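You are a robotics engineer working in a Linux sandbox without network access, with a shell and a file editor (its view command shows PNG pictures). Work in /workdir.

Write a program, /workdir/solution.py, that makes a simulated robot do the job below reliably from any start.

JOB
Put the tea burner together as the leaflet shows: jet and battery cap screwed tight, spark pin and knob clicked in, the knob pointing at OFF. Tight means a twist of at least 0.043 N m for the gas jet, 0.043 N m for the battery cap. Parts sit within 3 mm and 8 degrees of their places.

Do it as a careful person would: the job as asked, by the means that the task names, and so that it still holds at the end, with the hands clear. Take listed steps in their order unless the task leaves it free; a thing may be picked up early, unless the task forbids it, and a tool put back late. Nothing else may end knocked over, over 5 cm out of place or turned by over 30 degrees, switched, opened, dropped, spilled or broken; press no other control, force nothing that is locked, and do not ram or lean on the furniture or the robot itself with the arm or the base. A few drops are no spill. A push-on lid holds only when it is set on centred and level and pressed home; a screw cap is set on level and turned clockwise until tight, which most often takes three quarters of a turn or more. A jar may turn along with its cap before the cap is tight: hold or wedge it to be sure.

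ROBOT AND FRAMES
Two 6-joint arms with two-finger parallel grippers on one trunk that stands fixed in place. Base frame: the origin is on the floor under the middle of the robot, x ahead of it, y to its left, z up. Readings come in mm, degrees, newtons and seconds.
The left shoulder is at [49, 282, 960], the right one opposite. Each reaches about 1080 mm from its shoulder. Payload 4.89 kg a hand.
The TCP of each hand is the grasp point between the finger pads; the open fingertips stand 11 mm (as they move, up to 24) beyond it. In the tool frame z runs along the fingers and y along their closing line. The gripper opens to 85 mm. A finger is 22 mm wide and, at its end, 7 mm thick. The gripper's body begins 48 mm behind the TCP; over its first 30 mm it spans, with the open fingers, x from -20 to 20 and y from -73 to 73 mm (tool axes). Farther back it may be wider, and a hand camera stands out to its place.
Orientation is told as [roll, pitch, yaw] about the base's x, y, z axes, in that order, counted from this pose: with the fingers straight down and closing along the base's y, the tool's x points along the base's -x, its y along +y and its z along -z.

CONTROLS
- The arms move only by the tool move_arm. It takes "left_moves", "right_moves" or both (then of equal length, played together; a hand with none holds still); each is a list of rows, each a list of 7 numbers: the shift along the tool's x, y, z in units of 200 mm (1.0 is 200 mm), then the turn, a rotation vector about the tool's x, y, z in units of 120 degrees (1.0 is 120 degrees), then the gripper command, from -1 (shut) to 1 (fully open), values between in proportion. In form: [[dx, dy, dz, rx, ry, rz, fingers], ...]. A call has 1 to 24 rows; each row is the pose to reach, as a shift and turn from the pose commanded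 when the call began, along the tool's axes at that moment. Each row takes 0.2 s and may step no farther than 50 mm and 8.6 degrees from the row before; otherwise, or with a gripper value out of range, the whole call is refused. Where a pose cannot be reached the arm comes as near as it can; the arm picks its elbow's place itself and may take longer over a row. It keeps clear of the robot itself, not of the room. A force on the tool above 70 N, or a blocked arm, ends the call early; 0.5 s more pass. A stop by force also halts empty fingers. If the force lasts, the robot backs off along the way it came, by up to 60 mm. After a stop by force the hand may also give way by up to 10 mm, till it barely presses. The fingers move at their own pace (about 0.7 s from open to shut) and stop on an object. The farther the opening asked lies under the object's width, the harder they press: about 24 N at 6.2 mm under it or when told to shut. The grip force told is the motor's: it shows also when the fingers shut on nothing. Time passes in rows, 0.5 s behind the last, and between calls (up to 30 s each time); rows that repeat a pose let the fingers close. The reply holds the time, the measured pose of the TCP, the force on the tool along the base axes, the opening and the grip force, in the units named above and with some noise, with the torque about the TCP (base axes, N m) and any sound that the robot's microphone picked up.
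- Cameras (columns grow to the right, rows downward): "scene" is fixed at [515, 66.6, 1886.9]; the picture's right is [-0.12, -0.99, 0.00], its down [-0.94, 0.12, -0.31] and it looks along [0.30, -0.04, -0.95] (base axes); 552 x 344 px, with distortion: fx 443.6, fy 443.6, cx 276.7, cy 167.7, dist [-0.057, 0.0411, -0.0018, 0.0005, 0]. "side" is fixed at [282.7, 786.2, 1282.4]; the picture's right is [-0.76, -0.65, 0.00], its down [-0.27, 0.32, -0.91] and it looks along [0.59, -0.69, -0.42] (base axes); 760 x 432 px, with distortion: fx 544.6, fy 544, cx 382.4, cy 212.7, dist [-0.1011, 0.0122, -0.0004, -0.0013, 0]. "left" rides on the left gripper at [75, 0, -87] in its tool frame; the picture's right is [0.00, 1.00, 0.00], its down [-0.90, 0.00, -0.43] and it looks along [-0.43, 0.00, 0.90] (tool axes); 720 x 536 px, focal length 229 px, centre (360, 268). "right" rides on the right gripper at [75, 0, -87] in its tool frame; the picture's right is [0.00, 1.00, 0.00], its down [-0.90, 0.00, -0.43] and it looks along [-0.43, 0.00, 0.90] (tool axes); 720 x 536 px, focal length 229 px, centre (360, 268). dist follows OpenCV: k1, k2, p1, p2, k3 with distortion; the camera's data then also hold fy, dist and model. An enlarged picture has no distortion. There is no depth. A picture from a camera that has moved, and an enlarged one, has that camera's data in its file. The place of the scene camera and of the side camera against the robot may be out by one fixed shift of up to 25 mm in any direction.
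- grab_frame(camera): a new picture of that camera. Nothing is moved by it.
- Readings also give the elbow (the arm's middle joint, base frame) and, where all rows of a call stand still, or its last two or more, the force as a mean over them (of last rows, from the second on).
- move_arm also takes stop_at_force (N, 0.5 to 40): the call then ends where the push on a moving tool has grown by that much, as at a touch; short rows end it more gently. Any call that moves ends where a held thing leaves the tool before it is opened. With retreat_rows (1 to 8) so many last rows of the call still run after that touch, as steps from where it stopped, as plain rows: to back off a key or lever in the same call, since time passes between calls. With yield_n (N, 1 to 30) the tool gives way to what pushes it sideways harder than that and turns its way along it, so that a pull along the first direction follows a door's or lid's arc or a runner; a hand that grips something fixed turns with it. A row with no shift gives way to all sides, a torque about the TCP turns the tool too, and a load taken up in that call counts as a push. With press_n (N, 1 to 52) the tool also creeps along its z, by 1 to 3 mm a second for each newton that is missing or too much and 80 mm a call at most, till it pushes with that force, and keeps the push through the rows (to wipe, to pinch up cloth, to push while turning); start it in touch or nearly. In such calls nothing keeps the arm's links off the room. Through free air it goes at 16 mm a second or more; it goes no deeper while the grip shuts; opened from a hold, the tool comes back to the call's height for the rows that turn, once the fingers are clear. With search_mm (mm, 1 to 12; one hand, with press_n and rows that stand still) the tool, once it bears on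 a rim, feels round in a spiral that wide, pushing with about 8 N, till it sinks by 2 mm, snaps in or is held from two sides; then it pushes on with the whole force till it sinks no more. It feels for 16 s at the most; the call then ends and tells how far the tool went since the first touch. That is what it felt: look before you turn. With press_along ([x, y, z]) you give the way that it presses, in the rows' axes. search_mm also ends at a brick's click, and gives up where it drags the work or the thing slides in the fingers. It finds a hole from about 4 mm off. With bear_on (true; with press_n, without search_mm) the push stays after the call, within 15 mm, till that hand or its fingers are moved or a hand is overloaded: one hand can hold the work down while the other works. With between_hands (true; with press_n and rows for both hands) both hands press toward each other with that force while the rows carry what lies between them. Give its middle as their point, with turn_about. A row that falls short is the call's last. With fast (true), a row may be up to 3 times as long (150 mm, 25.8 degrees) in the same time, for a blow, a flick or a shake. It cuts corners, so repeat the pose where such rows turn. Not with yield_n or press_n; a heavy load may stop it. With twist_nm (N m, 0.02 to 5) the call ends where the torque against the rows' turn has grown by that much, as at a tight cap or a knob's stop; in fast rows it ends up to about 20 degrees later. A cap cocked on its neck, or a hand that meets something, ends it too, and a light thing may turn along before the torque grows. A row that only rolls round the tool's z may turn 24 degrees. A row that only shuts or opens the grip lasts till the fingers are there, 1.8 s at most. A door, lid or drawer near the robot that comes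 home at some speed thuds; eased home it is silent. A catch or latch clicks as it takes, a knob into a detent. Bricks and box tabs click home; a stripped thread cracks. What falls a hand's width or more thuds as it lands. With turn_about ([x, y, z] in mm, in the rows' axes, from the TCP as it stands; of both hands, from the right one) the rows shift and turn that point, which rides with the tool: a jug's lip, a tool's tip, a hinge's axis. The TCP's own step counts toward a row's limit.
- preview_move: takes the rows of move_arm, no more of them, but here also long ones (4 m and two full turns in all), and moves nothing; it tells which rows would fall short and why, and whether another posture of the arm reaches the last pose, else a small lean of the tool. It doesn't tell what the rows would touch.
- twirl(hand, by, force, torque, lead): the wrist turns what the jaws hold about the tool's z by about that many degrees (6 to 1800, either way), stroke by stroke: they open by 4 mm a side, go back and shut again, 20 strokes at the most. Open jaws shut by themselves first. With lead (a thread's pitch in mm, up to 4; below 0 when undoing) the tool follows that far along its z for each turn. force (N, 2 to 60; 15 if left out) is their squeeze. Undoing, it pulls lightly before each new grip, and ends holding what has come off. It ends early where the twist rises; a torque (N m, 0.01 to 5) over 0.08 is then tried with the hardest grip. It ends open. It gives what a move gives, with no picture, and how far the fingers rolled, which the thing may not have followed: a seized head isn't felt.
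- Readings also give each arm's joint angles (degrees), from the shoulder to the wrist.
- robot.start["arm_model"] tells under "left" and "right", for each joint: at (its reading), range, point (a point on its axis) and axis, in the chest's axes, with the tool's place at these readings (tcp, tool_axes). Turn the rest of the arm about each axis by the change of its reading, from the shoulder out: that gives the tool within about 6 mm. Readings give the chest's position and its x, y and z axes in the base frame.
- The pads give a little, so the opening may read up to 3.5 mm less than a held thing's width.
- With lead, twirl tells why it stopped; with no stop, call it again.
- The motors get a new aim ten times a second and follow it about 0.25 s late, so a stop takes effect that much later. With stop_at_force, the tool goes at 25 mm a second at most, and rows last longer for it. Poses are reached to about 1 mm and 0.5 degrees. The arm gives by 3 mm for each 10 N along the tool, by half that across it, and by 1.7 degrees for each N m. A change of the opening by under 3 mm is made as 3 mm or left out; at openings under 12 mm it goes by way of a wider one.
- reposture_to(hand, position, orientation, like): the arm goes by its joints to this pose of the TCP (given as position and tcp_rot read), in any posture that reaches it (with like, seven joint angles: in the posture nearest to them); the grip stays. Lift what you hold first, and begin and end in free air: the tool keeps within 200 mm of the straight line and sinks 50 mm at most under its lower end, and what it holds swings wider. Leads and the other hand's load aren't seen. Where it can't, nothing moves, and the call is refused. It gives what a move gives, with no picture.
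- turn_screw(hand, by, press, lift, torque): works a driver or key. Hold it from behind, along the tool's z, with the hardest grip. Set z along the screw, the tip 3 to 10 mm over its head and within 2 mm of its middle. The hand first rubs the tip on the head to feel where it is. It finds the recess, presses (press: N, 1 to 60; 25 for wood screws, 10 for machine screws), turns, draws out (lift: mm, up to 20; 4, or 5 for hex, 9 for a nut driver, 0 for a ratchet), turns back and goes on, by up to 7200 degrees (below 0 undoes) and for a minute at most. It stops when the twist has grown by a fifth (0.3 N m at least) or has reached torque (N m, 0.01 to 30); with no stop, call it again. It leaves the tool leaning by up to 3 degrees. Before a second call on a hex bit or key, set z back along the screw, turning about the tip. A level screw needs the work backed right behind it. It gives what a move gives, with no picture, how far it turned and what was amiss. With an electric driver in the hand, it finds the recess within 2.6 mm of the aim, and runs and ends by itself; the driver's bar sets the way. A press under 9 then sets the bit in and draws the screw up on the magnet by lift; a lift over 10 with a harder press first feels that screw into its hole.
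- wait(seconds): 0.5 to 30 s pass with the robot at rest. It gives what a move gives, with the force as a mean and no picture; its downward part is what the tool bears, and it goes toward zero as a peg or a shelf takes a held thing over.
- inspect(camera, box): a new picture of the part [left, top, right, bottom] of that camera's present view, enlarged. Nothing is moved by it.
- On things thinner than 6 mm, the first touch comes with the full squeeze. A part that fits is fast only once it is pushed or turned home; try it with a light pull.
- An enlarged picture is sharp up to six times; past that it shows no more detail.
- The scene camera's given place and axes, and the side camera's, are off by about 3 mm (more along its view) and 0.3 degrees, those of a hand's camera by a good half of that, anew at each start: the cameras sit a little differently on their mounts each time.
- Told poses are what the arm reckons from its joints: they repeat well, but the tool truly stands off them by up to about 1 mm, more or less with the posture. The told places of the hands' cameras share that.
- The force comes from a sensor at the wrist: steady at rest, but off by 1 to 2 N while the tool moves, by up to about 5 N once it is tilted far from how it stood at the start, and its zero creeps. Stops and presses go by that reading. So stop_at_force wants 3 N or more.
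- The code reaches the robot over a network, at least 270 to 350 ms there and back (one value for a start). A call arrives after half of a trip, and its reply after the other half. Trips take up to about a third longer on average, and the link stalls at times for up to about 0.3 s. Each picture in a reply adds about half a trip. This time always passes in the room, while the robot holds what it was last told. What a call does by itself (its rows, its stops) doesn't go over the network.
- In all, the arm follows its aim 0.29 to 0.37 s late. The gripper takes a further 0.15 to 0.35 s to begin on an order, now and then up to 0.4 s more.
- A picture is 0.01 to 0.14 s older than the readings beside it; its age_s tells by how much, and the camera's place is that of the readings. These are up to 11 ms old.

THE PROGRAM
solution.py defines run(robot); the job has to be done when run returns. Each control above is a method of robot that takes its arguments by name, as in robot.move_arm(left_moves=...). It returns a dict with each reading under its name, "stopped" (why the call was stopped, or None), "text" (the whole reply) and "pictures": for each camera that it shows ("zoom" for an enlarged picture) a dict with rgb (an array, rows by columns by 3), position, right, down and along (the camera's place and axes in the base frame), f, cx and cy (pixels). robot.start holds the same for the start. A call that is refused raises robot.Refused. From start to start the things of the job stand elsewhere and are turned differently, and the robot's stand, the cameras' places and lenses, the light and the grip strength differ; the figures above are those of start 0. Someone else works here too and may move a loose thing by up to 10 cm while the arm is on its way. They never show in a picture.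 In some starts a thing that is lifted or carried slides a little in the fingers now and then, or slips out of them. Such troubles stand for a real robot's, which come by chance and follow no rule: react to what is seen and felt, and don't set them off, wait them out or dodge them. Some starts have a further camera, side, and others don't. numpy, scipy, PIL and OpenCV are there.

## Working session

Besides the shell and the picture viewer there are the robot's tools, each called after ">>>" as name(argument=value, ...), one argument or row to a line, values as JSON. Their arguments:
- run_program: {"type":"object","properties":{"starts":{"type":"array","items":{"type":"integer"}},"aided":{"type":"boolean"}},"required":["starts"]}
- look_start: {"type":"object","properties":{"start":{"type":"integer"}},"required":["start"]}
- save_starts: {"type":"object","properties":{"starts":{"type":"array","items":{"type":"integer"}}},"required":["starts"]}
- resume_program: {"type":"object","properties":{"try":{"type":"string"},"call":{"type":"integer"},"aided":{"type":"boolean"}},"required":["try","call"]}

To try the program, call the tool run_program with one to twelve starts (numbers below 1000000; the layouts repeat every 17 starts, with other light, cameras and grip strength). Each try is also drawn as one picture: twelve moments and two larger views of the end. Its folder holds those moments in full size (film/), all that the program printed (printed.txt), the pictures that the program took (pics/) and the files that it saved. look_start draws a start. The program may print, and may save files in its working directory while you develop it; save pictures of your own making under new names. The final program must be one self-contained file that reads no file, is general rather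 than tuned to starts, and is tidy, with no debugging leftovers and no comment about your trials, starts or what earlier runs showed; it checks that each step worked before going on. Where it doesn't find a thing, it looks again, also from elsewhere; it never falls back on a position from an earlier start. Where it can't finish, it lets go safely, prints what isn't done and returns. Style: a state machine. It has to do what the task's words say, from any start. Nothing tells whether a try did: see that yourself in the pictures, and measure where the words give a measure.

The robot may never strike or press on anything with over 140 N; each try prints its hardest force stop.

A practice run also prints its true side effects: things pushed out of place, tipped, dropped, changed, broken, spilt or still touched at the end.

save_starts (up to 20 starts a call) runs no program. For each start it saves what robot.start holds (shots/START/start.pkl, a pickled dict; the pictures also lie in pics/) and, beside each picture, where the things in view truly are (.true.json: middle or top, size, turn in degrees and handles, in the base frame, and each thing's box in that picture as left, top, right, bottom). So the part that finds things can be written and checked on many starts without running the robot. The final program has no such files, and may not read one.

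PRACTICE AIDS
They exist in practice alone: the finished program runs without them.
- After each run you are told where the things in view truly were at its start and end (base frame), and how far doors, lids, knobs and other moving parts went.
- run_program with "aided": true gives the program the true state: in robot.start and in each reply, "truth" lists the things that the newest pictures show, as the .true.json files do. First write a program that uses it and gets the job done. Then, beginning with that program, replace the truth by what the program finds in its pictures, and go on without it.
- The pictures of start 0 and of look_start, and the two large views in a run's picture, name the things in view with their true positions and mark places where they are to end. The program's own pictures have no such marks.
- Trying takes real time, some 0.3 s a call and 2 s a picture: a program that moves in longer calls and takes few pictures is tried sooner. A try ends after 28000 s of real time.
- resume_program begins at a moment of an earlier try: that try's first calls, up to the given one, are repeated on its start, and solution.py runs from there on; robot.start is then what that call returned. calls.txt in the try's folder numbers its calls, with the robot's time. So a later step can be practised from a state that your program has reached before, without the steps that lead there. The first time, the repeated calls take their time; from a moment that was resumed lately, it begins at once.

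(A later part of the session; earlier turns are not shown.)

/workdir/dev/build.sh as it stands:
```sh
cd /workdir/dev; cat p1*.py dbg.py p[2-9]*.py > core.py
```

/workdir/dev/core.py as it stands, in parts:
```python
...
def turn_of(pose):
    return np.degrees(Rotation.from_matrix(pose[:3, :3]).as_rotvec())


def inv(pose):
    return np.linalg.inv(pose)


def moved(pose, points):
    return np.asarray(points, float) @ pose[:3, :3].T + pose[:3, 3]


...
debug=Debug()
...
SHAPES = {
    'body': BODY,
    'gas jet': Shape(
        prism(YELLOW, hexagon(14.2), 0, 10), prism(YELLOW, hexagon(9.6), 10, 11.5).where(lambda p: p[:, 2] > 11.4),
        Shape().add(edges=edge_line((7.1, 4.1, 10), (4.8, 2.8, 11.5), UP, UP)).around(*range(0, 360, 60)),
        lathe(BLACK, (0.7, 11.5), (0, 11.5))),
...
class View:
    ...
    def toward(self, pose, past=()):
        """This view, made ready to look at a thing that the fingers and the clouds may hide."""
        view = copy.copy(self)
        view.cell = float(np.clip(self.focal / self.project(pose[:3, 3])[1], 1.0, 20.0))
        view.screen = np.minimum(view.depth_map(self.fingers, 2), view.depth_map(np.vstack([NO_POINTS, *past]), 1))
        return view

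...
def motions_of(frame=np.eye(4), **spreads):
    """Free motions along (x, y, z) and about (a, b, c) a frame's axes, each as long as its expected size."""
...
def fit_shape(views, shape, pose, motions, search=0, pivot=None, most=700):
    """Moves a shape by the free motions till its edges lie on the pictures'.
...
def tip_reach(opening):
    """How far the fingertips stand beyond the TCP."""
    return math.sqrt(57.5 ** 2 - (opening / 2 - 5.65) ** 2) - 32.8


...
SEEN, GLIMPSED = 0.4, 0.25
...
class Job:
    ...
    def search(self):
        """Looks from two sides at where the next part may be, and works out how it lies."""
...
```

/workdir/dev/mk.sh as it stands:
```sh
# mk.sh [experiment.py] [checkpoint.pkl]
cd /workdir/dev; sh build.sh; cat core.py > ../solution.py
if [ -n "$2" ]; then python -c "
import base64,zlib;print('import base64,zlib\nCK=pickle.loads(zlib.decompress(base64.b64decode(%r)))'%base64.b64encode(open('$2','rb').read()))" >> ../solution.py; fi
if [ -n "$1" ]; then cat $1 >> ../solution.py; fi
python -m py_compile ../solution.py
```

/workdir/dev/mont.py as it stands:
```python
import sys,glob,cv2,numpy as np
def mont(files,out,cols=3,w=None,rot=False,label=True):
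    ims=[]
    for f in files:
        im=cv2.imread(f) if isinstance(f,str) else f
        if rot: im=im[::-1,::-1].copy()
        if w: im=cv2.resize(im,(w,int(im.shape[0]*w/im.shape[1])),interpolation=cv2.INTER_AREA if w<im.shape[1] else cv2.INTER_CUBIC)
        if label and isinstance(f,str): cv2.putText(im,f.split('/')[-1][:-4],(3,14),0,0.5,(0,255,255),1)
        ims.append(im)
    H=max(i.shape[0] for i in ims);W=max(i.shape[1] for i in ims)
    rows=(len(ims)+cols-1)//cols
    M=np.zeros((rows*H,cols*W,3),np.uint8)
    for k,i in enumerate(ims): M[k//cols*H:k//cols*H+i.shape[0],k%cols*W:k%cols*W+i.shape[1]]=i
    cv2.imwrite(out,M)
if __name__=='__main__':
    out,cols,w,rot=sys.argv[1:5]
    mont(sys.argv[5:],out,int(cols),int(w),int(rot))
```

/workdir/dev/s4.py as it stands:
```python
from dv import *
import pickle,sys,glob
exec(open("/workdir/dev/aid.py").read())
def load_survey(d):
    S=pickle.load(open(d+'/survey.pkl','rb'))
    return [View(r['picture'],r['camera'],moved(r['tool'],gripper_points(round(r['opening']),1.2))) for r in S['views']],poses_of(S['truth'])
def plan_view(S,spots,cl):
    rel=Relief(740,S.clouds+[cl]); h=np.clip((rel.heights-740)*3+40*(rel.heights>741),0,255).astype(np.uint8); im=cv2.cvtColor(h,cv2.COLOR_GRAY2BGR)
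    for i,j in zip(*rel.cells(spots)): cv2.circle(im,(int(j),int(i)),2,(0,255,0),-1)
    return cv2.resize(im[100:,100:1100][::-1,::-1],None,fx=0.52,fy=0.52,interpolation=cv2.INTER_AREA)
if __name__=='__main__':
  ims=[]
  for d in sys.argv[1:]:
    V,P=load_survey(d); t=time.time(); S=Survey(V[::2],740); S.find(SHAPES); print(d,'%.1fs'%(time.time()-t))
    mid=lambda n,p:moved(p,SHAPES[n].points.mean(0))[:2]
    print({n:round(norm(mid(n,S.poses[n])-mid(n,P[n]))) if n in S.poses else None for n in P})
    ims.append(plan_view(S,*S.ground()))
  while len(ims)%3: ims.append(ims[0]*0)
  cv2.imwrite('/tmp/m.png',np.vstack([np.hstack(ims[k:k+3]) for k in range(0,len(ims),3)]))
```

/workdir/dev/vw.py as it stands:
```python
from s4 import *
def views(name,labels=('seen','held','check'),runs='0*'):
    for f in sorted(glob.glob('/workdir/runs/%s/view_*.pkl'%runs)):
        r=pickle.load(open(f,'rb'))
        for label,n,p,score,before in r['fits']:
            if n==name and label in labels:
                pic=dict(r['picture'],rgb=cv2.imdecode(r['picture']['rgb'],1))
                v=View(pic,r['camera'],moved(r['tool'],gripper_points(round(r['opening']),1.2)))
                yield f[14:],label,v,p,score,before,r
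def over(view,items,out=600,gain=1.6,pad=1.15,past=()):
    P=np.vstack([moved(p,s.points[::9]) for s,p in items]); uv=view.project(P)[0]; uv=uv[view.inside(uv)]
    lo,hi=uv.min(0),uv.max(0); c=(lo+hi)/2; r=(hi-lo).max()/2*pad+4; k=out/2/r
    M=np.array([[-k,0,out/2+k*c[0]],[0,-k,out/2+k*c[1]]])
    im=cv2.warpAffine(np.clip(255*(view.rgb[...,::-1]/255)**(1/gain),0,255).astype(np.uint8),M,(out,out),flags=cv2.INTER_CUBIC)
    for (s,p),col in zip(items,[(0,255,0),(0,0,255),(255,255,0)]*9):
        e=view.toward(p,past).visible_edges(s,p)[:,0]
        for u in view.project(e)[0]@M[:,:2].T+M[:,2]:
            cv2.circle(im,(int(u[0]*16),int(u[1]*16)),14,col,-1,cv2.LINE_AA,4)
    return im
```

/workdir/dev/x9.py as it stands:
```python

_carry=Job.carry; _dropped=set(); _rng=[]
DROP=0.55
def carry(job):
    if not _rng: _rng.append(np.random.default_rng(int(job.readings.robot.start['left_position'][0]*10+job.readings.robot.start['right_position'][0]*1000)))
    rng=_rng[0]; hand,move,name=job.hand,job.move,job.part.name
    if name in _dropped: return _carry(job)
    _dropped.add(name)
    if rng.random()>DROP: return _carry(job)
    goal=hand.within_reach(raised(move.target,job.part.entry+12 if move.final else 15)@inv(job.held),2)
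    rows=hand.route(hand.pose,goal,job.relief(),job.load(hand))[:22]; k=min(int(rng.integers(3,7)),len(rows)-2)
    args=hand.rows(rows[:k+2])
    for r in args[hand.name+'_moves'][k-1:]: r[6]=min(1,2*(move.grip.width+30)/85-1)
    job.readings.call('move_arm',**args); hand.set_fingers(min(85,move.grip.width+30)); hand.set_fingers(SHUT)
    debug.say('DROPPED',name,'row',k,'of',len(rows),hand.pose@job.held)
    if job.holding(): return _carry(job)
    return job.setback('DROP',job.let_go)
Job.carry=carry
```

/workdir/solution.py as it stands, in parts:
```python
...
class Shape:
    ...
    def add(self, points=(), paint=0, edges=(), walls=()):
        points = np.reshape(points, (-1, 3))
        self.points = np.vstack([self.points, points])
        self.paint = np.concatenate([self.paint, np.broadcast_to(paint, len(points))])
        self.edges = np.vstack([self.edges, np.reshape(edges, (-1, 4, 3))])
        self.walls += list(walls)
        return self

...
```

>>> resume_program(
  try="024_start46",
  call=338,
  aided=true,
)

```text
start 46: the program ran to its end; ended at 1368 s after 110 calls; force stops 0; side effects: none; picture: runs/026_start46/film.png
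truly, at the start (base frame, mm): tea burner body middle [857.0, -69.0, 785.0], turned -94.0 degrees; drip ring middle [870.0, -437.0, 748.0], turned -43.0 degrees; burner cup middle [947.0, -272.0, 756.0], turned -141.0 degrees; flame ring middle [791.0, -262.0, 748.0], turned -178.0 degrees; burner cap middle [697.0, -300.0, 746.0], turned -59.0 degrees; pan support middle [976.0, 346.0, 772.0], turned 126.0 degrees; tea pan trivet middle [780.0, 354.0, 750.0], turned 108.0 degrees; knob collar middle [698.0, -430.0, 744.0], turned 77.0 degrees; battery middle [676.0, -27.0, 765.0], turned -93.0 degrees; gas jet middle [660.0, -228.0, 746.0], turned -51.0 degrees; spark pin middle [768.0, 189.0, 745.0], turned 81.0 degrees; gas knob middle [968.0, 153.0, 753.0], turned -2.0 degrees; battery cap middle [905.0, 117.0, 752.0], turned 34.0 degrees; parts block middle [725.0, 130.0, 751.0], turned -90.0 degrees
truly, at the end (base frame, mm): tea burner body middle [857.0, -69.0, 785.0], turned -94.0 degrees; drip ring middle [880.0, -71.0, 818.0], turned -94.0 degrees; burner cup middle [880.0, -71.0, 830.0], turned -43.0 degrees; flame ring middle [880.0, -71.0, 848.0], turned 171.0 degrees; burner cap middle [880.0, -71.0, 856.0], turned -131.0 degrees; pan support middle [880.0, -71.0, 842.0], turned 176.0 degrees; tea pan trivet middle [881.0, -71.0, 877.0], turned 86.0 degrees; knob collar middle [743.0, -122.0, 814.0], turned 99.0 degrees; battery middle [166.0, 113.0, 53.0], turned -105.0 degrees; gas jet middle [880.0, -70.0, 829.0], turned 146.0 degrees; spark pin middle [916.0, -73.0, 831.0], turned -30.0 degrees; gas knob middle [743.0, -121.0, 832.0], turned -93.0 degrees; battery cap middle [905.0, 117.0, 752.0], turned 34.0 degrees
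Stopped at the battery: it was not found again. Not done: battery, battery cap.
VERDICT ['-', '-'] setbacks 345 battery: slipped out of t / 356 battery: not found again / 365 battery: no grip on is fr / 374 battery: not found again / 383 battery: no grip on is fr / 392 battery: not found again / 401 battery: not found again / 410 battery: not found again / 419 battery: not found again / 428 battery: no grip on is fr / 437 battery: not found again / 446 battery: not found again
done ['gas knob'] ['345 battery: slipped out of t', '356 battery: not found again', '365 battery: no grip on is fr', '374 battery: not found again', '383 battery: no grip on is fr', '392 battery: not found again', '401 battery: not found again', '410 battery: not found again', '419 battery: not found again', '428 battery: no grip on is fr', '437 battery: not found again', '446 battery: not found again']
```

>>> resume_program(
  try="024_start40",
  call=152,
  aided=true,
)

```text
start 40: the program ran to its end; ended at 493 s after 22 calls; force stops 0; side effects: none; picture: runs/027_start40/film.png
truly, at the start (base frame, mm): tea burner body middle [854.0, -104.0, 785.0], turned -95.0 degrees; drip ring middle [1027.0, -475.0, 748.0], turned 171.0 degrees; burner cup middle [850.0, -304.0, 756.0], turned 41.0 degrees; flame ring middle [719.0, -368.0, 748.0], turned -61.0 degrees; burner cap middle [848.0, -503.0, 746.0], turned -130.0 degrees; pan support middle [915.0, 335.0, 772.0], turned 8.0 degrees; tea pan trivet middle [717.0, 237.0, 750.0], turned 79.0 degrees; knob collar middle [734.0, -281.0, 744.0], turned 85.0 degrees; battery middle [661.0, 39.0, 765.0], turned -6.0 degrees; gas jet middle [649.0, -329.0, 746.0], turned 5.0 degrees; spark pin middle [797.0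, 87.0, 745.0], turned -156.0 degrees; gas knob middle [964.0, 87.0, 753.0], turned -65.0 degrees; battery cap middle [877.0, 152.0, 752.0], turned 45.0 degrees; parts block middle [737.0, 113.0, 751.0], turned -119.0 degrees
truly, at the end (base frame, mm): tea burner body middle [854.0, -104.0, 785.0], turned -95.0 degrees; drip ring middle [876.0, -107.0, 818.0], turned -95.0 degrees; burner cup middle [876.0, -106.0, 830.0], turned 12.0 degrees; flame ring middle [719.0, -368.0, 748.0], turned -61.0 degrees; burner cap middle [848.0, -503.0, 746.0], turned -130.0 degrees; pan support middle [915.0, 335.0, 772.0], turned 8.0 degrees; tea pan trivet middle [717.0, 237.0, 750.0], turned 79.0 degrees; knob collar middle [734.0, -281.0, 744.0], turned 85.0 degrees; battery middle [661.0, 39.0, 765.0], turned -6.0 degrees; gas jet middle [876.0, -106.0, 829.0], turned -155.0 degrees; spark pin middle [913.0, -109.0, 831.0], turned -171.0 degrees; gas knob middle [964.0, 87.0, 753.0], turned -65.0 degrees; battery cap middle [877.0, 152.0, 752.0], turned 45.0 degrees; leaflet middle [1155.0, -72.0, 873.0], turned -96.0 degrees; parts block middle [704.0, 128.0, 751.0], turned -119.0 degrees
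done ['burner cup'] []
```

```bash
cd /workdir/dev; python lg.py 026_start46 338 357 -v | cut -c1-330 | grep -v "^3[45][0-9] \(body\|block\|battery\)"
```

```text
339 > r 11 {fast: True} [420.9 -600.0 1002.7] [0.0 -0.1 -29.9] F [-0.2 0.7 0.1] T [-0.07 -0.04 0.0] w 84.80 0.00
340 preview every row is in reach
340 PLAN battery 11.60 left VIA w 14.19 30.19 pick [641.7 -5.2 767.4 y -176.7 t 144.0] spare 298 roll -29 place [700.5 240.0 772.2 y 180.0 t 126.0] spare 30 roll -1
341 > l 11 {fast: True} [640.4 -5.2 796.5] [0.2 -35.8 3.0] F [1.4 1.7 -0.4] T [-0.14 0.13 -0.15] w 30.80 0.00
342 SEEN battery [673.4 -3.7 746.9 y -177.1 t 90.0] 0.81 moved [-0.6 -0.4 0.0] turn [-0.0 -0.0 -0.4]
343 > l 1 {stop_at_force: 8} [641.4 -5.5 767.3] [0.1 -35.9 3.1] F [0.9 1.7 -0.8] T [-0.16 0.05 -0.15] w 30.80 0.00
344 > l 1  [641.0 -5.3 767.1] [-0.2 -36.1 2.9] F [1.1 1.5 -1.0] T [-0.13 0.04 -0.13] w 14.00 30.20
345 > l 15  [663.6 87.1 860.2] [1.0 -2.3 2.0] F [0.9 0.5 -0.2] T [-0.05 0.13 0.0] w 0.00 24.10 heard: thud | stopped in row 7 : the held thing left the tool; the commanded pose is now the measured one
345 SETBACK battery it slipped out of the fingers -> let_go
346 > l 1  [663.6 87.0 860.4] [1.2 -2.3 1.9] F [0.8 0.3 -0.3] T [-0.04 0.12 -0.01] w 30.00 0.00 heard: thud
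347 > l 2  [663.6 86.9 905.7] [1.1 -2.3 1.9] F [-0.8 0.4 -1.0] T [-0.05 -0.1 -0.02] w 30.00 0.00
348 > l 6 {fast: True} [779.1 250.8 1164.1] [-0.2 -9.9 0.3] F [0.4 0.9 -0.5] T [-0.12 0.04 -0.07] w 84.80 0.10
349 > r 9 {fast: True} [780.9 -249.9 1164.6] [0.1 -9.7 -0.2] F [0.1 0.1 -0.1] T [0.02 0.01 -0.02] w 84.80 0.00
351 SURVEY body [880.0 -71.0] gas jet [879.0 -70.0] drip ring [879.0 -70.0] spark pin [915.0 -72.0] burner cup [879.0 -70.0] flame ring [879.0 -70.0] burner cap [879.0 -70.0] pan support [879.0 -70.0] trivet [879.0 -70.0] knob collar [743.0 -121.0] gas knob [743.0 -121.0] block [726.0 128.0] battery cap [904.0 116.0]
351 LEAD battery [763.1 160.5 809.9 y 65.0 t 165.3]
352 > r 9 {fast: True} [420.9 -601.4 998.7] [0.1 -0.6 -29.8] F [0.2 0.6 0.0] T [-0.06 0.03 0.01] w 84.80 0.10
353 > l 6 {fast: True} [767.6 156.5 884.9] [0.0 -9.9 -50.3] F [0.1 -0.2 -0.2] T [0.02 0.0 -0.01] w 84.80 0.10
355 > l 7 {fast: True} [767.1 155.8 886.4] [-0.2 -10.2 29.7] F [0.4 0.5 0.3] T [-0.08 0.06 -0.03] w 84.80 0.00
356 MADE OUT battery [752.8 138.0 809.9 y -0.7 t 158.2] 0.31 moved [-10.4 -22.5 -0.0] turn [36.2 -6.4 -60.7]
356 SETBACK battery it was not found again -> survey
357 > l 5 {fast: True} [780.3 129.8 1164.4] [0.0 -10.0 0.1] F [-0.1 0.8 -0.2] T [-0.11 -0.01 -0.03] w 84.80 0.10
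```

```bash
cd /workdir/dev; cat > final.sh <<'E'
# final.sh: the clean program
cd /workdir/dev; python - <<'P'
import glob,re
parts=[''.join(l for l in open(f) if '#DBG' not in l).strip('\n') for f in sorted(glob.glob('p[1-9]_*.py'))]
open('final.py','w').write('\n\n\n'.join(parts)+'\n')
P
python -m py_compile final.py && cp final.py ../solution.py
E
sh final.sh; wc final.py; grep -n "debug\|DBG" final.py; awk 'length>130' final.py | wc -l; awk 'length>120' final.py | wc -l; python -m pyflakes final.py 2>&1 | head -3; python - <<'E'
import re,ast
s=open('/workdir/dev/final.py').read()
t=ast.parse(s)
names=set()
for n in ast.walk(t):
    if isinstance(n,(ast.FunctionDef,ast.ClassDef)): names.add(n.name)
    if isinstance(n,ast.Name) and isinstance(n.ctx,ast.Store): names.add(n.id)
    if isinstance(n,ast.Attribute) and isinstance(n.ctx,ast.Store): names.add(n.attr)
print([n for n in sorted(names) if len(re.findall(r'\b%s\b'%n,s))<2])
E
sh mk.sh x9.py
```

```text
 1897 11606 96074 final.py
14
49
python3.13: No module named pyflakes
[]
```

>>> run_program(
  starts=[53,55,57,63],
  aided=true,
)

```text
start 53: the program ran to its end; ended at 1114 s after 421 calls; force stops 0; side effects: none; picture: runs/028_start53/film.png
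truly, at the start (base frame, mm): tea burner body middle [838.0, 50.0, 785.0], turned -90.0 degrees; drip ring middle [1001.0, -291.0, 748.0], turned 156.0 degrees; burner cup middle [902.0, -140.0, 756.0], turned -32.0 degrees; flame ring middle [796.0, -133.0, 748.0], turned -128.0 degrees; burner cap middle [737.0, -301.0, 746.0], turned 66.0 degrees; pan support middle [902.0, 448.0, 772.0], turned -177.0 degrees; tea pan trivet middle [697.0, 433.0, 750.0], turned -171.0 degrees; knob collar middle [1000.0, -119.0, 744.0], turned 45.0 degrees; battery middle [667.0, 80.0, 765.0], turned -176.0 degrees; gas jet middle [667.0, -122.0, 746.0], turned -8.0 degrees; spark pin middle [667.0, 160.0, 745.0], turned 138.0 degrees; gas knob middle [952.0, 211.0, 753.0], turned -92.0 degrees; battery cap middle [885.0, 260.0, 752.0], turned 108.0 degrees; parts block middle [725.0, 230.0, 751.0], turned -90.0 degrees
truly, at the end (base frame, mm): tea burner body middle [837.0, 50.0, 785.0], turned -90.0 degrees; drip ring middle [859.0, 49.0, 818.0], turned -90.0 degrees; burner cup middle [860.0, 50.0, 830.0], turned 4.0 degrees; flame ring middle [860.0, 50.0, 848.0], turned -83.0 degrees; burner cap middle [860.0, 49.0, 856.0], turned 83.0 degrees; pan support middle [860.0, 49.0, 842.0], turned 90.0 degrees; tea pan trivet middle [861.0, 49.0, 877.0], turned -180.0 degrees; knob collar middle [727.0, -10.0, 814.0], turned 15.0 degrees; battery middle [727.0, 115.0, 807.0], turned -174.0 degrees; gas jet middle [860.0, 50.0, 829.0], turned 164.0 degrees; spark pin middle [896.0, 50.0, 831.0], turned -179.0 degrees; gas knob middle [727.0, -10.0, 832.0], turned -90.0 degrees; battery cap middle [727.0, 115.0, 826.0], turned -59.0 degrees
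The tea burner is put together.
VERDICT ok setbacks 12 jet: not where had be / 25 jet: DROP / 81 ring: DROP / 133 cup: DROP / 194 cap: DROP / 227 support: DROP / 259 trivet: DROP / 321 battery: DROP / 353 cap: DROP

start 55: the program ran to its end; ended at 571 s after 120 calls; force stops 0; side effects: none; picture: runs/028_start55/film.png
truly, at the start (base frame, mm): tea burner body middle [876.0, -74.0, 785.0], turned -92.0 degrees; drip ring middle [974.0, -521.0, 748.0], turned 70.0 degrees; burner cup middle [956.0, -364.0, 756.0], turned 106.0 degrees; flame ring middle [744.0, -331.0, 748.0], turned 17.0 degrees; burner cap middle [854.0, -265.0, 746.0], turned -88.0 degrees; pan support middle [960.0, 335.0, 772.0], turned 55.0 degrees; tea pan trivet middle [768.0, 324.0, 750.0], turned 173.0 degrees; knob collar middle [714.0, -420.0, 744.0], turned 141.0 degrees; battery middle [744.0, 77.0, 765.0], turned 66.0 degrees; gas jet middle [792.0, -238.0, 746.0], turned -129.0 degrees; spark pin middle [784.0, 131.0, 745.0], turned -113.0 degrees; gas knob middle [1063.0, 151.0, 753.0], turned -48.0 degrees; battery cap middle [924.0, 152.0, 752.0], turned 8.0 degrees; parts block middle [767.0, 167.0, 751.0], turned -99.0 degrees
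truly, at the end (base frame, mm): tea burner body middle [876.0, -74.0, 785.0], turned -92.0 degrees; drip ring middle [974.0, -521.0, 748.0], turned 70.0 degrees; burner cup middle [956.0, -364.0, 756.0], turned 106.0 degrees; flame ring middle [744.0, -331.0, 748.0], turned 17.0 degrees; burner cap middle [854.0, -286.0, 746.0], turned -118.0 degrees; pan support middle [960.0, 335.0, 772.0], turned 55.0 degrees; tea pan trivet middle [768.0, 324.0, 750.0], turned 173.0 degrees; knob collar middle [714.0, -420.0, 744.0], turned 141.0 degrees; battery middle [744.0, 77.0, 765.0], turned 66.0 degrees; gas jet middle [796.0, -215.0, 747.0], turned -69.0 degrees; spark pin middle [784.0, 131.0, 745.0], turned -113.0 degrees; gas knob middle [1063.0, 151.0, 753.0], turned -48.0 degrees; battery cap middle [924.0, 152.0, 752.0], turned 8.0 degrees
Stopped at the gas jet: no grip on it is free. Not done: gas jet, drip ring, spark pin, burner cup, flame ring, burner cap, pan support, trivet, knob collar, gas knob, battery, battery cap.
VERDICT ['-', '-', '-', '-', '-', '-', '-', '-', '-', '-', '-', '-'] setbacks 16 jet: DROP / 28 jet: no grip on is fr / 37 jet: no grip on is fr / 46 jet: no grip on is fr / 55 jet: no grip on is fr / 64 jet: no grip on is fr / 73 jet: no grip on is fr / 82 jet: no grip on is fr / 91 jet: no grip on is fr / 100 jet: no grip on is fr / 109 jet: no grip on is fr / 118 jet: no grip on is fr

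start 57: the program ran to its end; ended at 1160 s after 498 calls; force stops 0; side effects: none; picture: runs/028_start57/film.png
truly, at the start (base frame, mm): tea burner body middle [854.0, -104.0, 785.0], turned -95.0 degrees; drip ring middle [1027.0, -475.0, 748.0], turned 171.0 degrees; burner cup middle [850.0, -304.0, 756.0], turned 41.0 degrees; flame ring middle [719.0, -368.0, 748.0], turned -61.0 degrees; burner cap middle [848.0, -503.0, 746.0], turned -130.0 degrees; pan support middle [915.0, 335.0, 772.0], turned 8.0 degrees; tea pan trivet middle [717.0, 237.0, 750.0], turned 79.0 degrees; knob collar middle [734.0, -281.0, 744.0], turned 85.0 degrees; battery middle [661.0, 39.0, 765.0], turned -6.0 degrees; gas jet middle [649.0, -329.0, 746.0], turned 5.0 degrees; spark pin middle [797.0, 87.0, 745.0], turned -156.0 degrees; gas knob middle [964.0, 87.0, 753.0], turned -65.0 degrees; battery cap middle [877.0, 152.0, 752.0], turned 45.0 degrees; parts block middle [737.0, 113.0, 751.0], turned -119.0 degrees
truly, at the end (base frame, mm): tea burner body middle [854.0, -104.0, 785.0], turned -95.0 degrees; drip ring middle [876.0, -107.0, 818.0], turned -95.0 degrees; burner cup middle [877.0, -106.0, 830.0], turned 44.0 degrees; flame ring middle [877.0, -106.0, 848.0], turned -143.0 degrees; burner cap middle [878.0, -106.0, 856.0], turned -121.0 degrees; pan support middle [877.0, -107.0, 842.0], turned -5.0 degrees; tea pan trivet middle [877.0, -107.0, 877.0], turned 85.0 degrees; knob collar middle [738.0, -155.0, 814.0], turned 51.0 degrees; battery middle [661.0, 39.0, 765.0], turned -6.0 degrees; gas jet middle [876.0, -106.0, 829.0], turned -155.0 degrees; spark pin middle [912.0, -109.0, 831.0], turned 166.0 degrees;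 gas knob middle [739.0, -155.0, 832.0], turned -102.0 degrees; battery cap middle [877.0, 152.0, 752.0], turned 45.0 degrees
Stopped at the gas knob: it was not seen in its place. Not done: gas knob, battery, battery cap.
VERDICT ['-', '-', '-'] setbacks 58 pin: no grip on is fr / 78 pin: DROP / 122 cup: DROP / 144 cup: did not go down  / 160 ring: DROP / 192 cap: DROP / 234 trivet: not where had be / 247 trivet: DROP / 294 knob: DROP / 320 knob: not seen in its  / 336 knob: not seen in its  / 352 knob: not seen in its  / 368 knob: not seen in its  / 384 knob: not seen in its  / 400 knob: not seen in its  / 416 knob: not seen in its  / 432 knob: not seen in its  / 448 knob: not seen in its  / 464 knob: not seen in its  / 480 knob: not seen in its  / 496 knob: not seen in its

start 63: the program ran to its end; ended at 944 s after 373 calls; force stops 0; side effects: none; picture: runs/028_start63/film.png
truly, at the start (base frame, mm): tea burner body middle [857.0, -69.0, 785.0], turned -94.0 degrees; drip ring middle [870.0, -437.0, 748.0], turned -43.0 degrees; burner cup middle [947.0, -272.0, 756.0], turned -141.0 degrees; flame ring middle [791.0, -262.0, 748.0], turned -178.0 degrees; burner cap middle [697.0, -300.0, 746.0], turned -59.0 degrees; pan support middle [976.0, 346.0, 772.0], turned 126.0 degrees; tea pan trivet middle [780.0, 354.0, 750.0], turned 108.0 degrees; knob collar middle [698.0, -430.0, 744.0], turned 77.0 degrees; battery middle [676.0, -27.0, 765.0], turned -93.0 degrees; gas jet middle [660.0, -228.0, 746.0], turned -51.0 degrees; spark pin middle [768.0, 189.0, 745.0], turned 81.0 degrees; gas knob middle [968.0, 153.0, 753.0], turned -2.0 degrees; battery cap middle [905.0, 117.0, 752.0], turned 34.0 degrees; parts block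 middle [725.0, 130.0, 751.0], turned -90.0 degrees
truly, at the end (base frame, mm): tea burner body middle [857.0, -69.0, 785.0], turned -94.0 degrees; drip ring middle [880.0, -71.0, 818.0], turned -94.0 degrees; burner cup middle [880.0, -70.0, 830.0], turned -130.0 degrees; flame ring middle [880.0, -70.0, 848.0], turned 160.0 degrees; burner cap middle [879.0, -70.0, 856.0], turned -123.0 degrees; pan support middle [880.0, -70.0, 842.0], turned 176.0 degrees; tea pan trivet middle [880.0, -69.0, 877.0], turned 86.0 degrees; knob collar middle [743.0, -121.0, 814.0], turned 103.0 degrees; battery middle [751.0, 4.0, 807.0], turned 59.0 degrees; gas jet middle [880.0, -70.0, 829.0], turned 86.0 degrees; spark pin middle [916.0, -73.0, 830.0], turned -105.0 degrees; gas knob middle [743.0, -121.0, 832.0], turned -93.0 degrees; battery cap middle [752.0, 3.0, 826.0], turned 176.0 degrees
The tea burner is put together.
VERDICT ok setbacks 49 ring: DROP / 85 pin: DROP / 142 ring: DROP / 174 cap: DROP / 207 support: DROP / 267 knob: DROP / 304 battery: DROP
```

```bash
cd /workdir/dev; python lg.py 028_start55 14 40 | grep -v SURVEY | cut -c1-200; echo; python lg.py 028_start57 285 338 | grep -v SURVEY | cut -c1-220; python lg.py 028_start57 322 336 -v | grep " > " | cut -c1-260
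```

```text
14 > r 8  [820.9 -192.5 854.6] [-1.8 -2.0 -51.8] F [0.0 0.5 -0.7] T [-0.1 -0.01 0.03] w 44.30 0.10 heard: thud
16 DROPPED gas jet row 6 of 22 [820.4 -193.6 826.5 y -142.0 t 4.4]
16 SETBACK gas jet DROP -> let_go
22 LEAD gas jet [791.3 -215.8 747.3 y 21.6 t 90.3]
27 MADE OUT gas jet [800.4 -212.3 746.6 y -158.8 t 90.3] 0.65 moved [9.1 3.5 -0.7] turn [6.5 -16.9 178.7]
28 PLAN burner cap 6.00 right VIA w 54 70 pick [854.3 -264.1 767.1 y -150.0 t 180.0] spare 117 roll -28 place [854.3 -285.7 767.1 y 180.0 t 180.0] spare 121 roll 0
28 SETBACK gas jet no grip on it is free -> approach
30 SEEN burner cap [854.6 -264.3 739.5 y 0.0 t 0.0] 0.70 moved [0.3 -0.1 0.0] turn [0.0 0.0 0.0]
35 LOWERED True height 0.20 off [-0.2 0.3]
37 SETBACK gas jet it had to be gripped anew -> choose
37 SETBACK gas jet no grip on it is free -> survey

285 CHECK knob collar [738.8 -155.0 807.7 y 10.3 t 0.1] 0.88 moved [0.6 -0.2 -1.2] turn [-0.1 -0.0 0.0]
287 PLAN gas knob 3.50 left final w 11.50 27.50 pick [959.8 84.7 778.9 y -156.8 t 162.0] spare 16 roll -36 place [732.8 -154.3 857.4 y 175.3 t 162.0] spare 92 roll -28
289 SEEN gas knob [962.7 87.0 739.0 y 25.6 t 0.0] 0.85 moved [-2.1 0.2 0.0] turn [0.0 0.0 2.4]
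294 DROPPED gas knob row 6 of 15 [838.4 -46.9 901.2 y 9.1 t 0.6]
294 SETBACK gas knob DROP -> let_go
300 LEAD gas knob [875.1 -3.2 809.3 y 14.3 t 3.3]
305 MADE OUT gas knob [874.9 -2.5 809.0 y 14.4 t 0.0] 0.73 moved [-0.2 0.8 -0.3] turn [3.3 0.7 0.1]
306 PLAN gas knob 4.10 right final w 38 54 pick [874.9 -4.6 834.6 y -90.6 t 174.0] spare 15 roll -72 place [737.5 -156.8 843.1 y -109.7 t 174.0] spare 207 roll -61
308 SEEN gas knob [874.7 -2.3 809.0 y 14.8 t 0.0] 0.77 moved [-0.2 0.1 0.0] turn [0.0 0.0 0.3]
312 HELD gas knob [738.6 -154.0 840.9 y -8.2 t 0.8] 0.66 moved [0.1 0.8 -0.4] turn [0.8 0.7 -3.9]
313 WIDE body [875.3 -106.7 738.9 y -4.9 t 0.0] 0.62 moved [-0.4 -0.9 -0.1] turn [0.0 0.0 -0.2]
313 MATE body [875.5 -107.5 739.2 y -4.8 t 0.0] 0.80 moved [0.3 -0.9 0.2] turn [0.0 0.0 0.0]
315 LOWERED True height 9.97 off [0.6 0.4]
316 > r 3 {press_n: 8 search_mm: 4 } [737.8 -157.9 844.9] [-0.8 -5.9 73.9] F [0.8 -0.5 2.0] T [0.06 0.17 0.02] w 38.90 35.90 went: [0.3 0.4 -8.5] | stopped in row 3 : it sank and bears again or is held from two sides; th
316 SEARCHED height 0.69 off [1.0 1.6]
317 > r 14 {stop_at_force: 20} [738.0 -157.7 843.4] [-0.3 -6.0 73.9] F [-0.3 0.2 1.5] T [0.22 0.46 0.07] w 38.90 35.90 heard: snap | stopped in row 8 : touchs line as far along as the tool got
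317 PRESSED height -0.81 snap
320 CHECK gas knob [738.8 -155.0 817.7 y -12.2 t 0.7] 0.76 moved [0.8 1.1 0.2] turn [-0.7 -0.1 -7.3]
320 SETBACK gas knob it was not seen in its place -> search
324 MADE OUT gas knob [739.0 -155.0 817.4 y -11.5 t 0.0] 0.76 moved [1.1 1.1 -0.1] turn [-0.0 0.0 -6.7]
325 WIDE body [875.3 -106.7 739.1 y -4.8 t 0.0] 0.57 moved [-0.2 0.8 0.1] turn [0.0 0.0 -0.0]
326 PLAN gas knob 0.00 right final w 11.50 27.50 pick [739.0 -155.0 855.1 y 168.5 t 180.0] spare 185 roll 22 place [737.7 -155.3 855.2 y 175.2 t 180.0] spare 186 roll 15
328 SEEN gas knob [739.4 -155.1 817.4 y -11.8 t 0.0] 0.84 moved [0.4 -0.1 -0.0] turn [-0.0 -0.0 -0.2]
333 PRESSED height -0.18 snap
336 CHECK gas knob [739.4 -155.2 816.8 y -11.8 t 0.3] 0.89 moved [-0.1 -0.1 -0.7] turn [0.2 0.3 -6.9]
336 SETBACK gas knob it was not seen in its place -> search
323 > r 7 {fast: True} [738.0 -157.3 931.4] [-0.2 -10.0 50.7] F [0.4 -0.2 0.5] T [-0.02 0.06 0.0] w 85.10 0.00
327 > r 6 {fast: True} [738.8 -154.3 885.2] [0.0 -0.2 -11.4] F [0.5 -0.8 -0.3] T [0.09 0.08 0.01] w 27.70 0.10
329 > r 1 {stop_at_force: 8} [739.5 -155.1 854.4] [0.2 0.4 -11.8] F [0.5 -1.0 -0.3] T [0.12 0.09 0.02] w 27.70 0.00
330 > r 1  [739.5 -155.3 854.7] [0.2 0.3 -11.8] F [0.4 -1.8 0.5] T [0.05 0.13 0.02] w 12.00 35.90
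331 > r 6 {stop_at_force: 8} [739.5 -155.3 854.7] [0.2 0.3 -11.8] F [0.0 -0.8 0.4] T [0.06 0.14 0.02] w 12.00 35.70 stopped in row 5 : touchs line as far along as the tool got
332 > r 3 {twist_nm: 0.30000000000000004} [739.5 -155.3 854.7] [0.1 0.2 -11.3] F [1.4 -0.7 0.2] T [0.09 0.15 0.01] w 12.00 36.00 stopped in row 2 : twist
333 > r 14 {stop_at_force: 20} [739.6 -155.3 854.6] [0.1 0.3 -11.4] F [1.5 -1.0 0.2] T [0.1 0.13 -0.02] w 12.00 35.30 stopped in row 9 : touchs line as far along as the tool got
334 > r 1  [739.5 -155.3 854.6] [0.1 0.2 -11.4] F [1.0 -0.5 0.2] T [0.06 0.15 0.02] w 28.00 0.10
335 > r 2  [739.5 -155.4 899.2] [0.2 0.2 -11.4] F [0.7 -1.1 0.3] T [0.14 0.12 0.0] w 28.00 0.10
```

```bash
cd /workdir/runs; python ../dev/mont.py /tmp/m.jpg 3 600 0 028_start57/fit_308.jpg 028_start57/fit_312.jpg 028_start57/fit_320.jpg 028_start55/fit_027.jpg 028_start55/fit_030.jpg; cd ../dev; python lg.py 028_start57 308 312 -v | cut -c1-200 | tail -7; grep -h "loose" ../runs/028_start57/log.txt | grep "^312"; grep -h "HELD gas knob\|CHECK gas knob" ../runs/02[0-8]*/log.txt | grep -v "^3[3-9][0-9] 1[01]\|^4" | sed 's/.*\(HELD\|CHECK\) gas knob \[.*tilt [0-9.]*\]/\1/; s/moved.*turn//' | tr -d '\n' | cut -c1-2500
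```

```text
308 SEEN gas knob [874.7 -2.3 809.0 y 14.8 t 0.0] 0.77 moved [-0.2 0.1 0.0] turn [0.0 0.0 0.3]
309 > r 1 {stop_at_force: 8} [874.3 -5.0 834.4] [0.1 -6.2 89.7] F [0.3 -1.1 0.7] T [0.12 0.05 0.01] w 54.00 0.00
310 > r 1  [874.2 -5.2 835.3] [0.2 -6.0 89.7] F [-0.4 -0.1 1.4] T [-0.02 -0.03 0.0] w 39.50 35.50
311 > r 11  [737.5 -157.4 867.6] [-0.3 -6.0 70.7] F [0.0 -1.2 0.2] T [0.14 0.01 0.02] w 38.90 35.50
312 HELD gas knob [738.6 -154.0 840.9 y -8.2 t 0.8] 0.66 moved [0.1 0.8 -0.4] turn [0.8 0.7 -3.9]
312 785.6    loose [738.8 -153.7 840.0 | yaw -8.4 tilt 0.8] 0.66 [0.2, 0.3, -0.9]
HELD 0.70  [0.5, -0.7, 0.0]CHECK 0.77  [-0.8, 0.3, 1.7]HELD 0.90  [-0.1, -0.2, 0.4]CHECK 0.90  [0.1, 0.6, -0.6]HELD 0.68  [0.2, -0.2, 0.2]CHECK 0.72  [-1.3, 0.2, -1.2]HELD 0.71  [-1.0, -0.2, -0.1]CHECK 0.75  [-2.0, -0.5, -0.3]HELD 0.79  [1.6, -0.2, -0.9]CHECK 0.66  [0.0, 0.2, 1.4]HELD 0.71  [-2.7, -1.0, -3.0]CHECK 0.77  [-1.4, -0.3, -1.0]HELD 0.86  [-0.2, -2.1, 0.3]CHECK 0.90  [-0.0, 0.9, -0.4]HELD 0.77  [0.5, 0.1, -0.8]CHECK 0.70  [-0.3, -0.1, 0.5]HELD 0.90  [0.1, 0.3, -0.0]CHECK 0.89  [-0.1, 0.5, -0.1]HELD 0.77  [-0.2, -1.1, 0.4]CHECK 0.88  [0.0, 0.7, -0.1]HELD 0.90  [0.5, 0.3, 0.1]CHECK 0.93  [0.4, 0.3, 0.1]HELD 0.88  [-0.5, 0.1, -0.2]CHECK 0.89  [-0.0, 0.4, -0.3]HELD 0.75  [-0.5, 0.0, 0.9]CHECK 0.72  [-0.5, 0.9, -4.0]HELD 0.72  [-2.1, -0.3, -1.2]CHECK 0.80  [-0.8, -0.5, -1.3]HELD 0.69  [0.6, 0.1, 1.0]CHECK 0.79  [0.9, -0.2, 0.8]HELD 0.66  [0.8, 0.7, -3.9]CHECK 0.76  [-0.7, -0.1, -7.3]CHECK 0.89  [0.2, 0.3, -6.9]CHECK 0.87  [0.0, 0.4, -7.1]CHECK 0.90  [0.1, 0.4, -7.1]CHECK 0.87  [0.1, 0.4, -7.1]HELD 0.71  [1.2, -0.1, 0.4]CHECK 0.78  [-1.5, -0.4, -2.1]
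```

View /tmp/m.jpg

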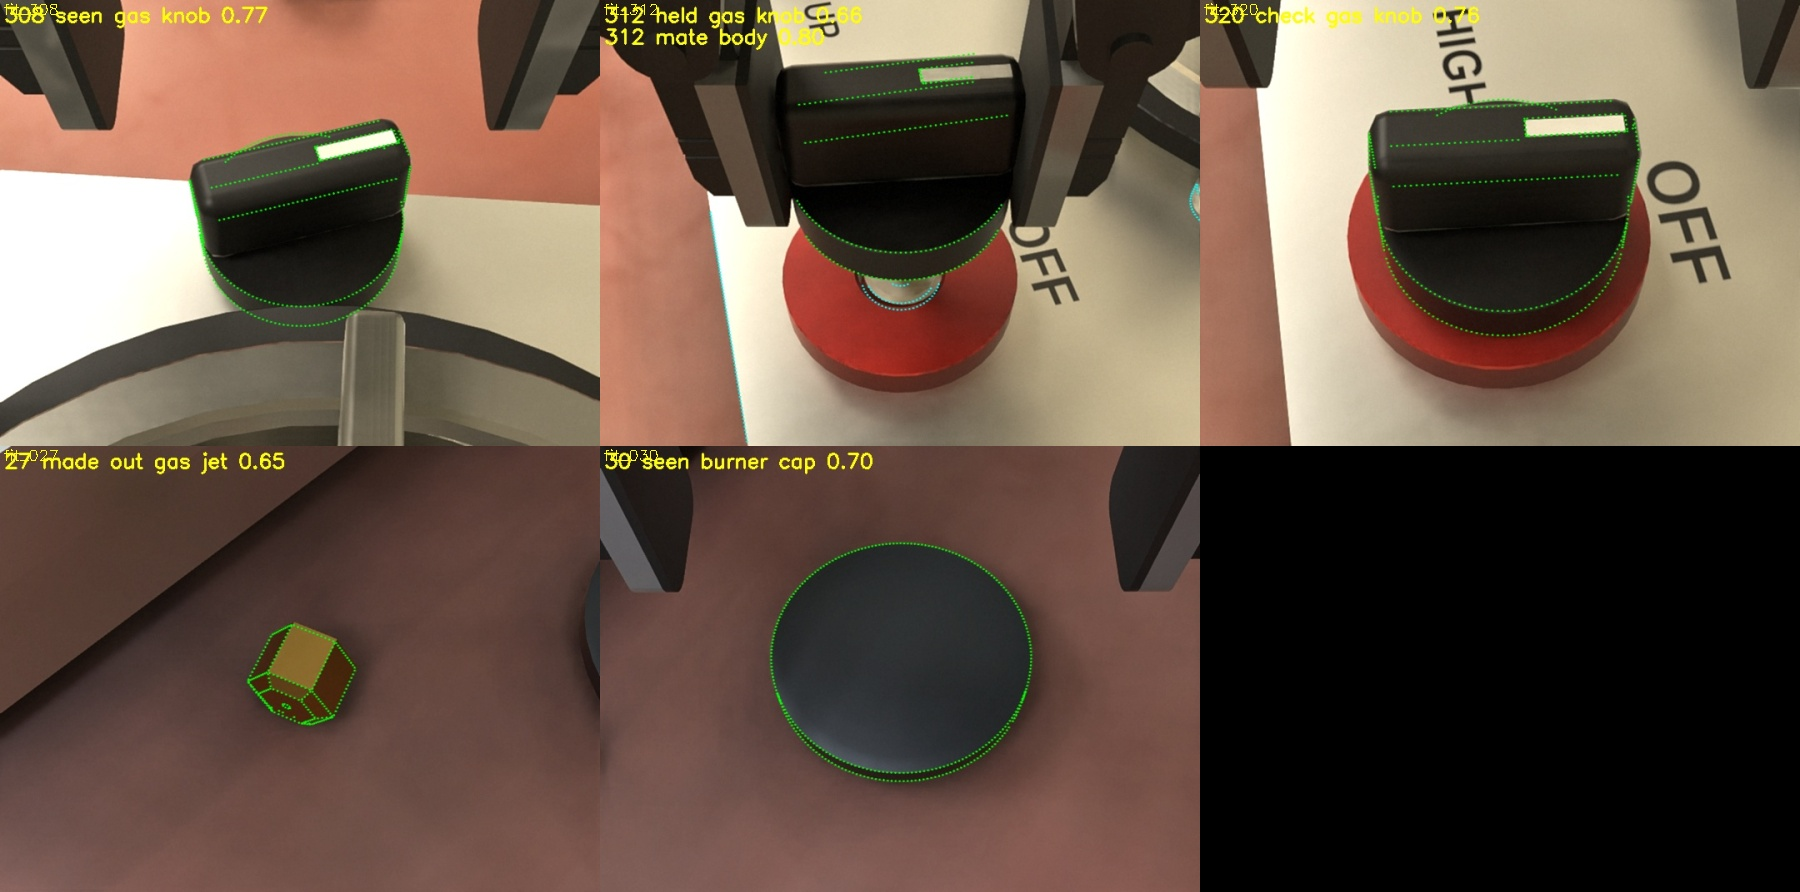

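```bash
cd /workdir/dev; cat > u4.py <<'E'
from vw import *
debug.say=lambda *a:None
for name in ('gas knob','trivet','pan support','drip ring'):
  out=[]
  for f,label,v,p,score,before,r in views(name,('held',),'02[2-8]*'):
    S=SHAPES[name]; close=v.toward(before); pinch=moved(r['tool'],[0,0,tip_reach(r['opening'])-5])
    q,s=fit_shape([close],S,p,motions_of(p,c=14,x=1,y=1,z=0.5,a=1,b=1),1,pinch)
    out.append('%.2f>%.2f %.1f'%(score,s,turn_of(q@inv(p))[2]))
  print(name,' | '.join(out))
E
python u4.py
```

```text
gas knob 0.68>0.67 0.2 | 0.71>0.70 -0.0 | 0.79>0.80 -4.8 | 0.71>0.71 -1.1 | 0.86>0.87 0.0 | 0.77>0.76 -1.1 | 0.90>0.90 0.0 | 0.77>0.81 0.4 | 0.90>0.90 0.0 | 0.88>0.89 -0.0 | 0.75>0.81 -0.9 | 0.72>0.72 -0.4 | 0.69>0.69 0.7 | 0.66>0.67 -2.2 | 0.71>0.72 0.7
trivet 0.55>0.55 -0.1 | 0.60>0.61 0.0 | 0.62>0.64 -0.0 | 0.58>0.59 -0.0 | 0.58>0.58 0.0 | 0.59>0.60 -0.1 | 0.59>0.60 -0.0 | 0.53>0.53 -0.0 | 0.63>0.63 -0.1 | 0.58>0.59 -0.0 | 0.66>0.66 -0.0 | 0.58>0.59 -0.0 | 0.67>0.69 -0.0 | 0.61>0.62 0.0 | 0.60>0.60 -0.1
pan support 0.29>0.29 5.6 | 0.55>0.56 0.0 | 0.57>0.57 0.0 | 0.59>0.59 0.0 | 0.58>0.58 0.0 | 0.59>0.60 0.0 | 0.63>0.62 0.0 | 0.30>0.37 -0.1 | 0.60>0.63 0.0 | 0.80>0.80 0.0 | 0.53>0.53 0.1 | 0.61>0.62 -0.0 | 0.52>0.54 -0.2 | 0.60>0.62 0.1 | 0.61>0.63 0.3
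drip ring 0.67>0.68 0.1 | 0.29>0.70 -2.0 | 0.66>0.67 -0.1 | 0.69>0.70 -0.1 | 0.68>0.68 0.1 | 0.58>0.59 0.2 | 0.71>0.72 0.2 | 0.24>0.25 -0.0 | 0.68>0.68 0.0 | 0.26>0.37 -1.4 | 0.74>0.73 0.1 | 0.27>0.37 0.1 | 0.25>0.69 -1.6 | 0.47>0.68 0.1 | 0.23>0.68 2.2 | 0.66>0.66 0.0
```

```bash
cd /workdir/dev; for f in ../runs/02[0-8]*/log.txt; do python - $f <<'E'
import sys,re
t=open(sys.argv[1]).read()
m=re.search(r'PLAN gas knob \S+ (\w+) final w (\S+) \S+ pick \[.*?yaw (\S+) tilt (\S+)\].*?place \[.*?yaw (\S+) tilt(?:(?!PLAN).)*?SEEN gas knob \[.*?yaw (\S+) (?:(?!PLAN).)*?HELD gas knob \[.*?yaw (\S+) .*?turn \[.*?, (\S+)\]\n.*?LOWERED \w+ height (\S+).*?CHECK gas knob .*?turn \[.*?, (\S+)\]\n',t,re.S)
if m: print(sys.argv[1][8:19],m[1][0],'w',m[2],'lean',round(180-float(m[4])),'rel',round((float(m[3])-float(m[6]))%360),'heldturn',m[8],'low',m[9],'check',m[10])
E
done
```

```text
021_start20 l w 38 lean 6 rel 238 heldturn 0.0 low 9.59 check 1.7
021_start22 l w 11.50 lean 12 rel 180 heldturn 0.4 low 10.17 check -0.6
022_start42 l w 38 lean 18 rel 121 heldturn 0.2 low 1.65 check -1.2
022_start44 l w 38 lean 18 rel 105 heldturn -0.1 low 8.91 check -0.3
023_start28 l w 38 lean 40 rel 217 heldturn -0.9 low 9.79 check 1.4
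023_start29 l w 38 lean 12 rel 87 heldturn -3.0 low 9.74 check -1.0
023_start30 l w 11.50 lean 12 rel 179 heldturn 0.3 low 0.94 check -0.4
023_start32 l w 38 lean 33 rel 220 heldturn -0.8 low 2.16 check 0.5
023_start33 l w 11.50 lean 12 rel 180 heldturn -0.0 low 10.05 check -0.1
023_start35 r w 11.50 lean 12 rel 179 heldturn 0.4 low 10.97 check -0.1
023_start43 l w 11.50 lean 0 rel 180 heldturn 0.1 low 9.86 check 0.1
023_start48 r w 11.50 lean 25 rel 179 heldturn -0.2 low 0.73 check -0.3
024_start38 l w 38 lean 33 rel 118 heldturn 0.9 low 10.49 check -4.0
024_start46 l w 38 lean 12 rel 92 heldturn -1.2 low 9.66 check -1.3
028_start53 l w 38 lean 6 rel 108 heldturn 1.0 low 11.75 check 0.8
028_start57 l w 11.50 lean 18 rel 294 heldturn -3.9 low 9.97 check -7.3
028_start63 l w 38 lean 12 rel 12 heldturn 0.4 low 11.14 check -2.1
```

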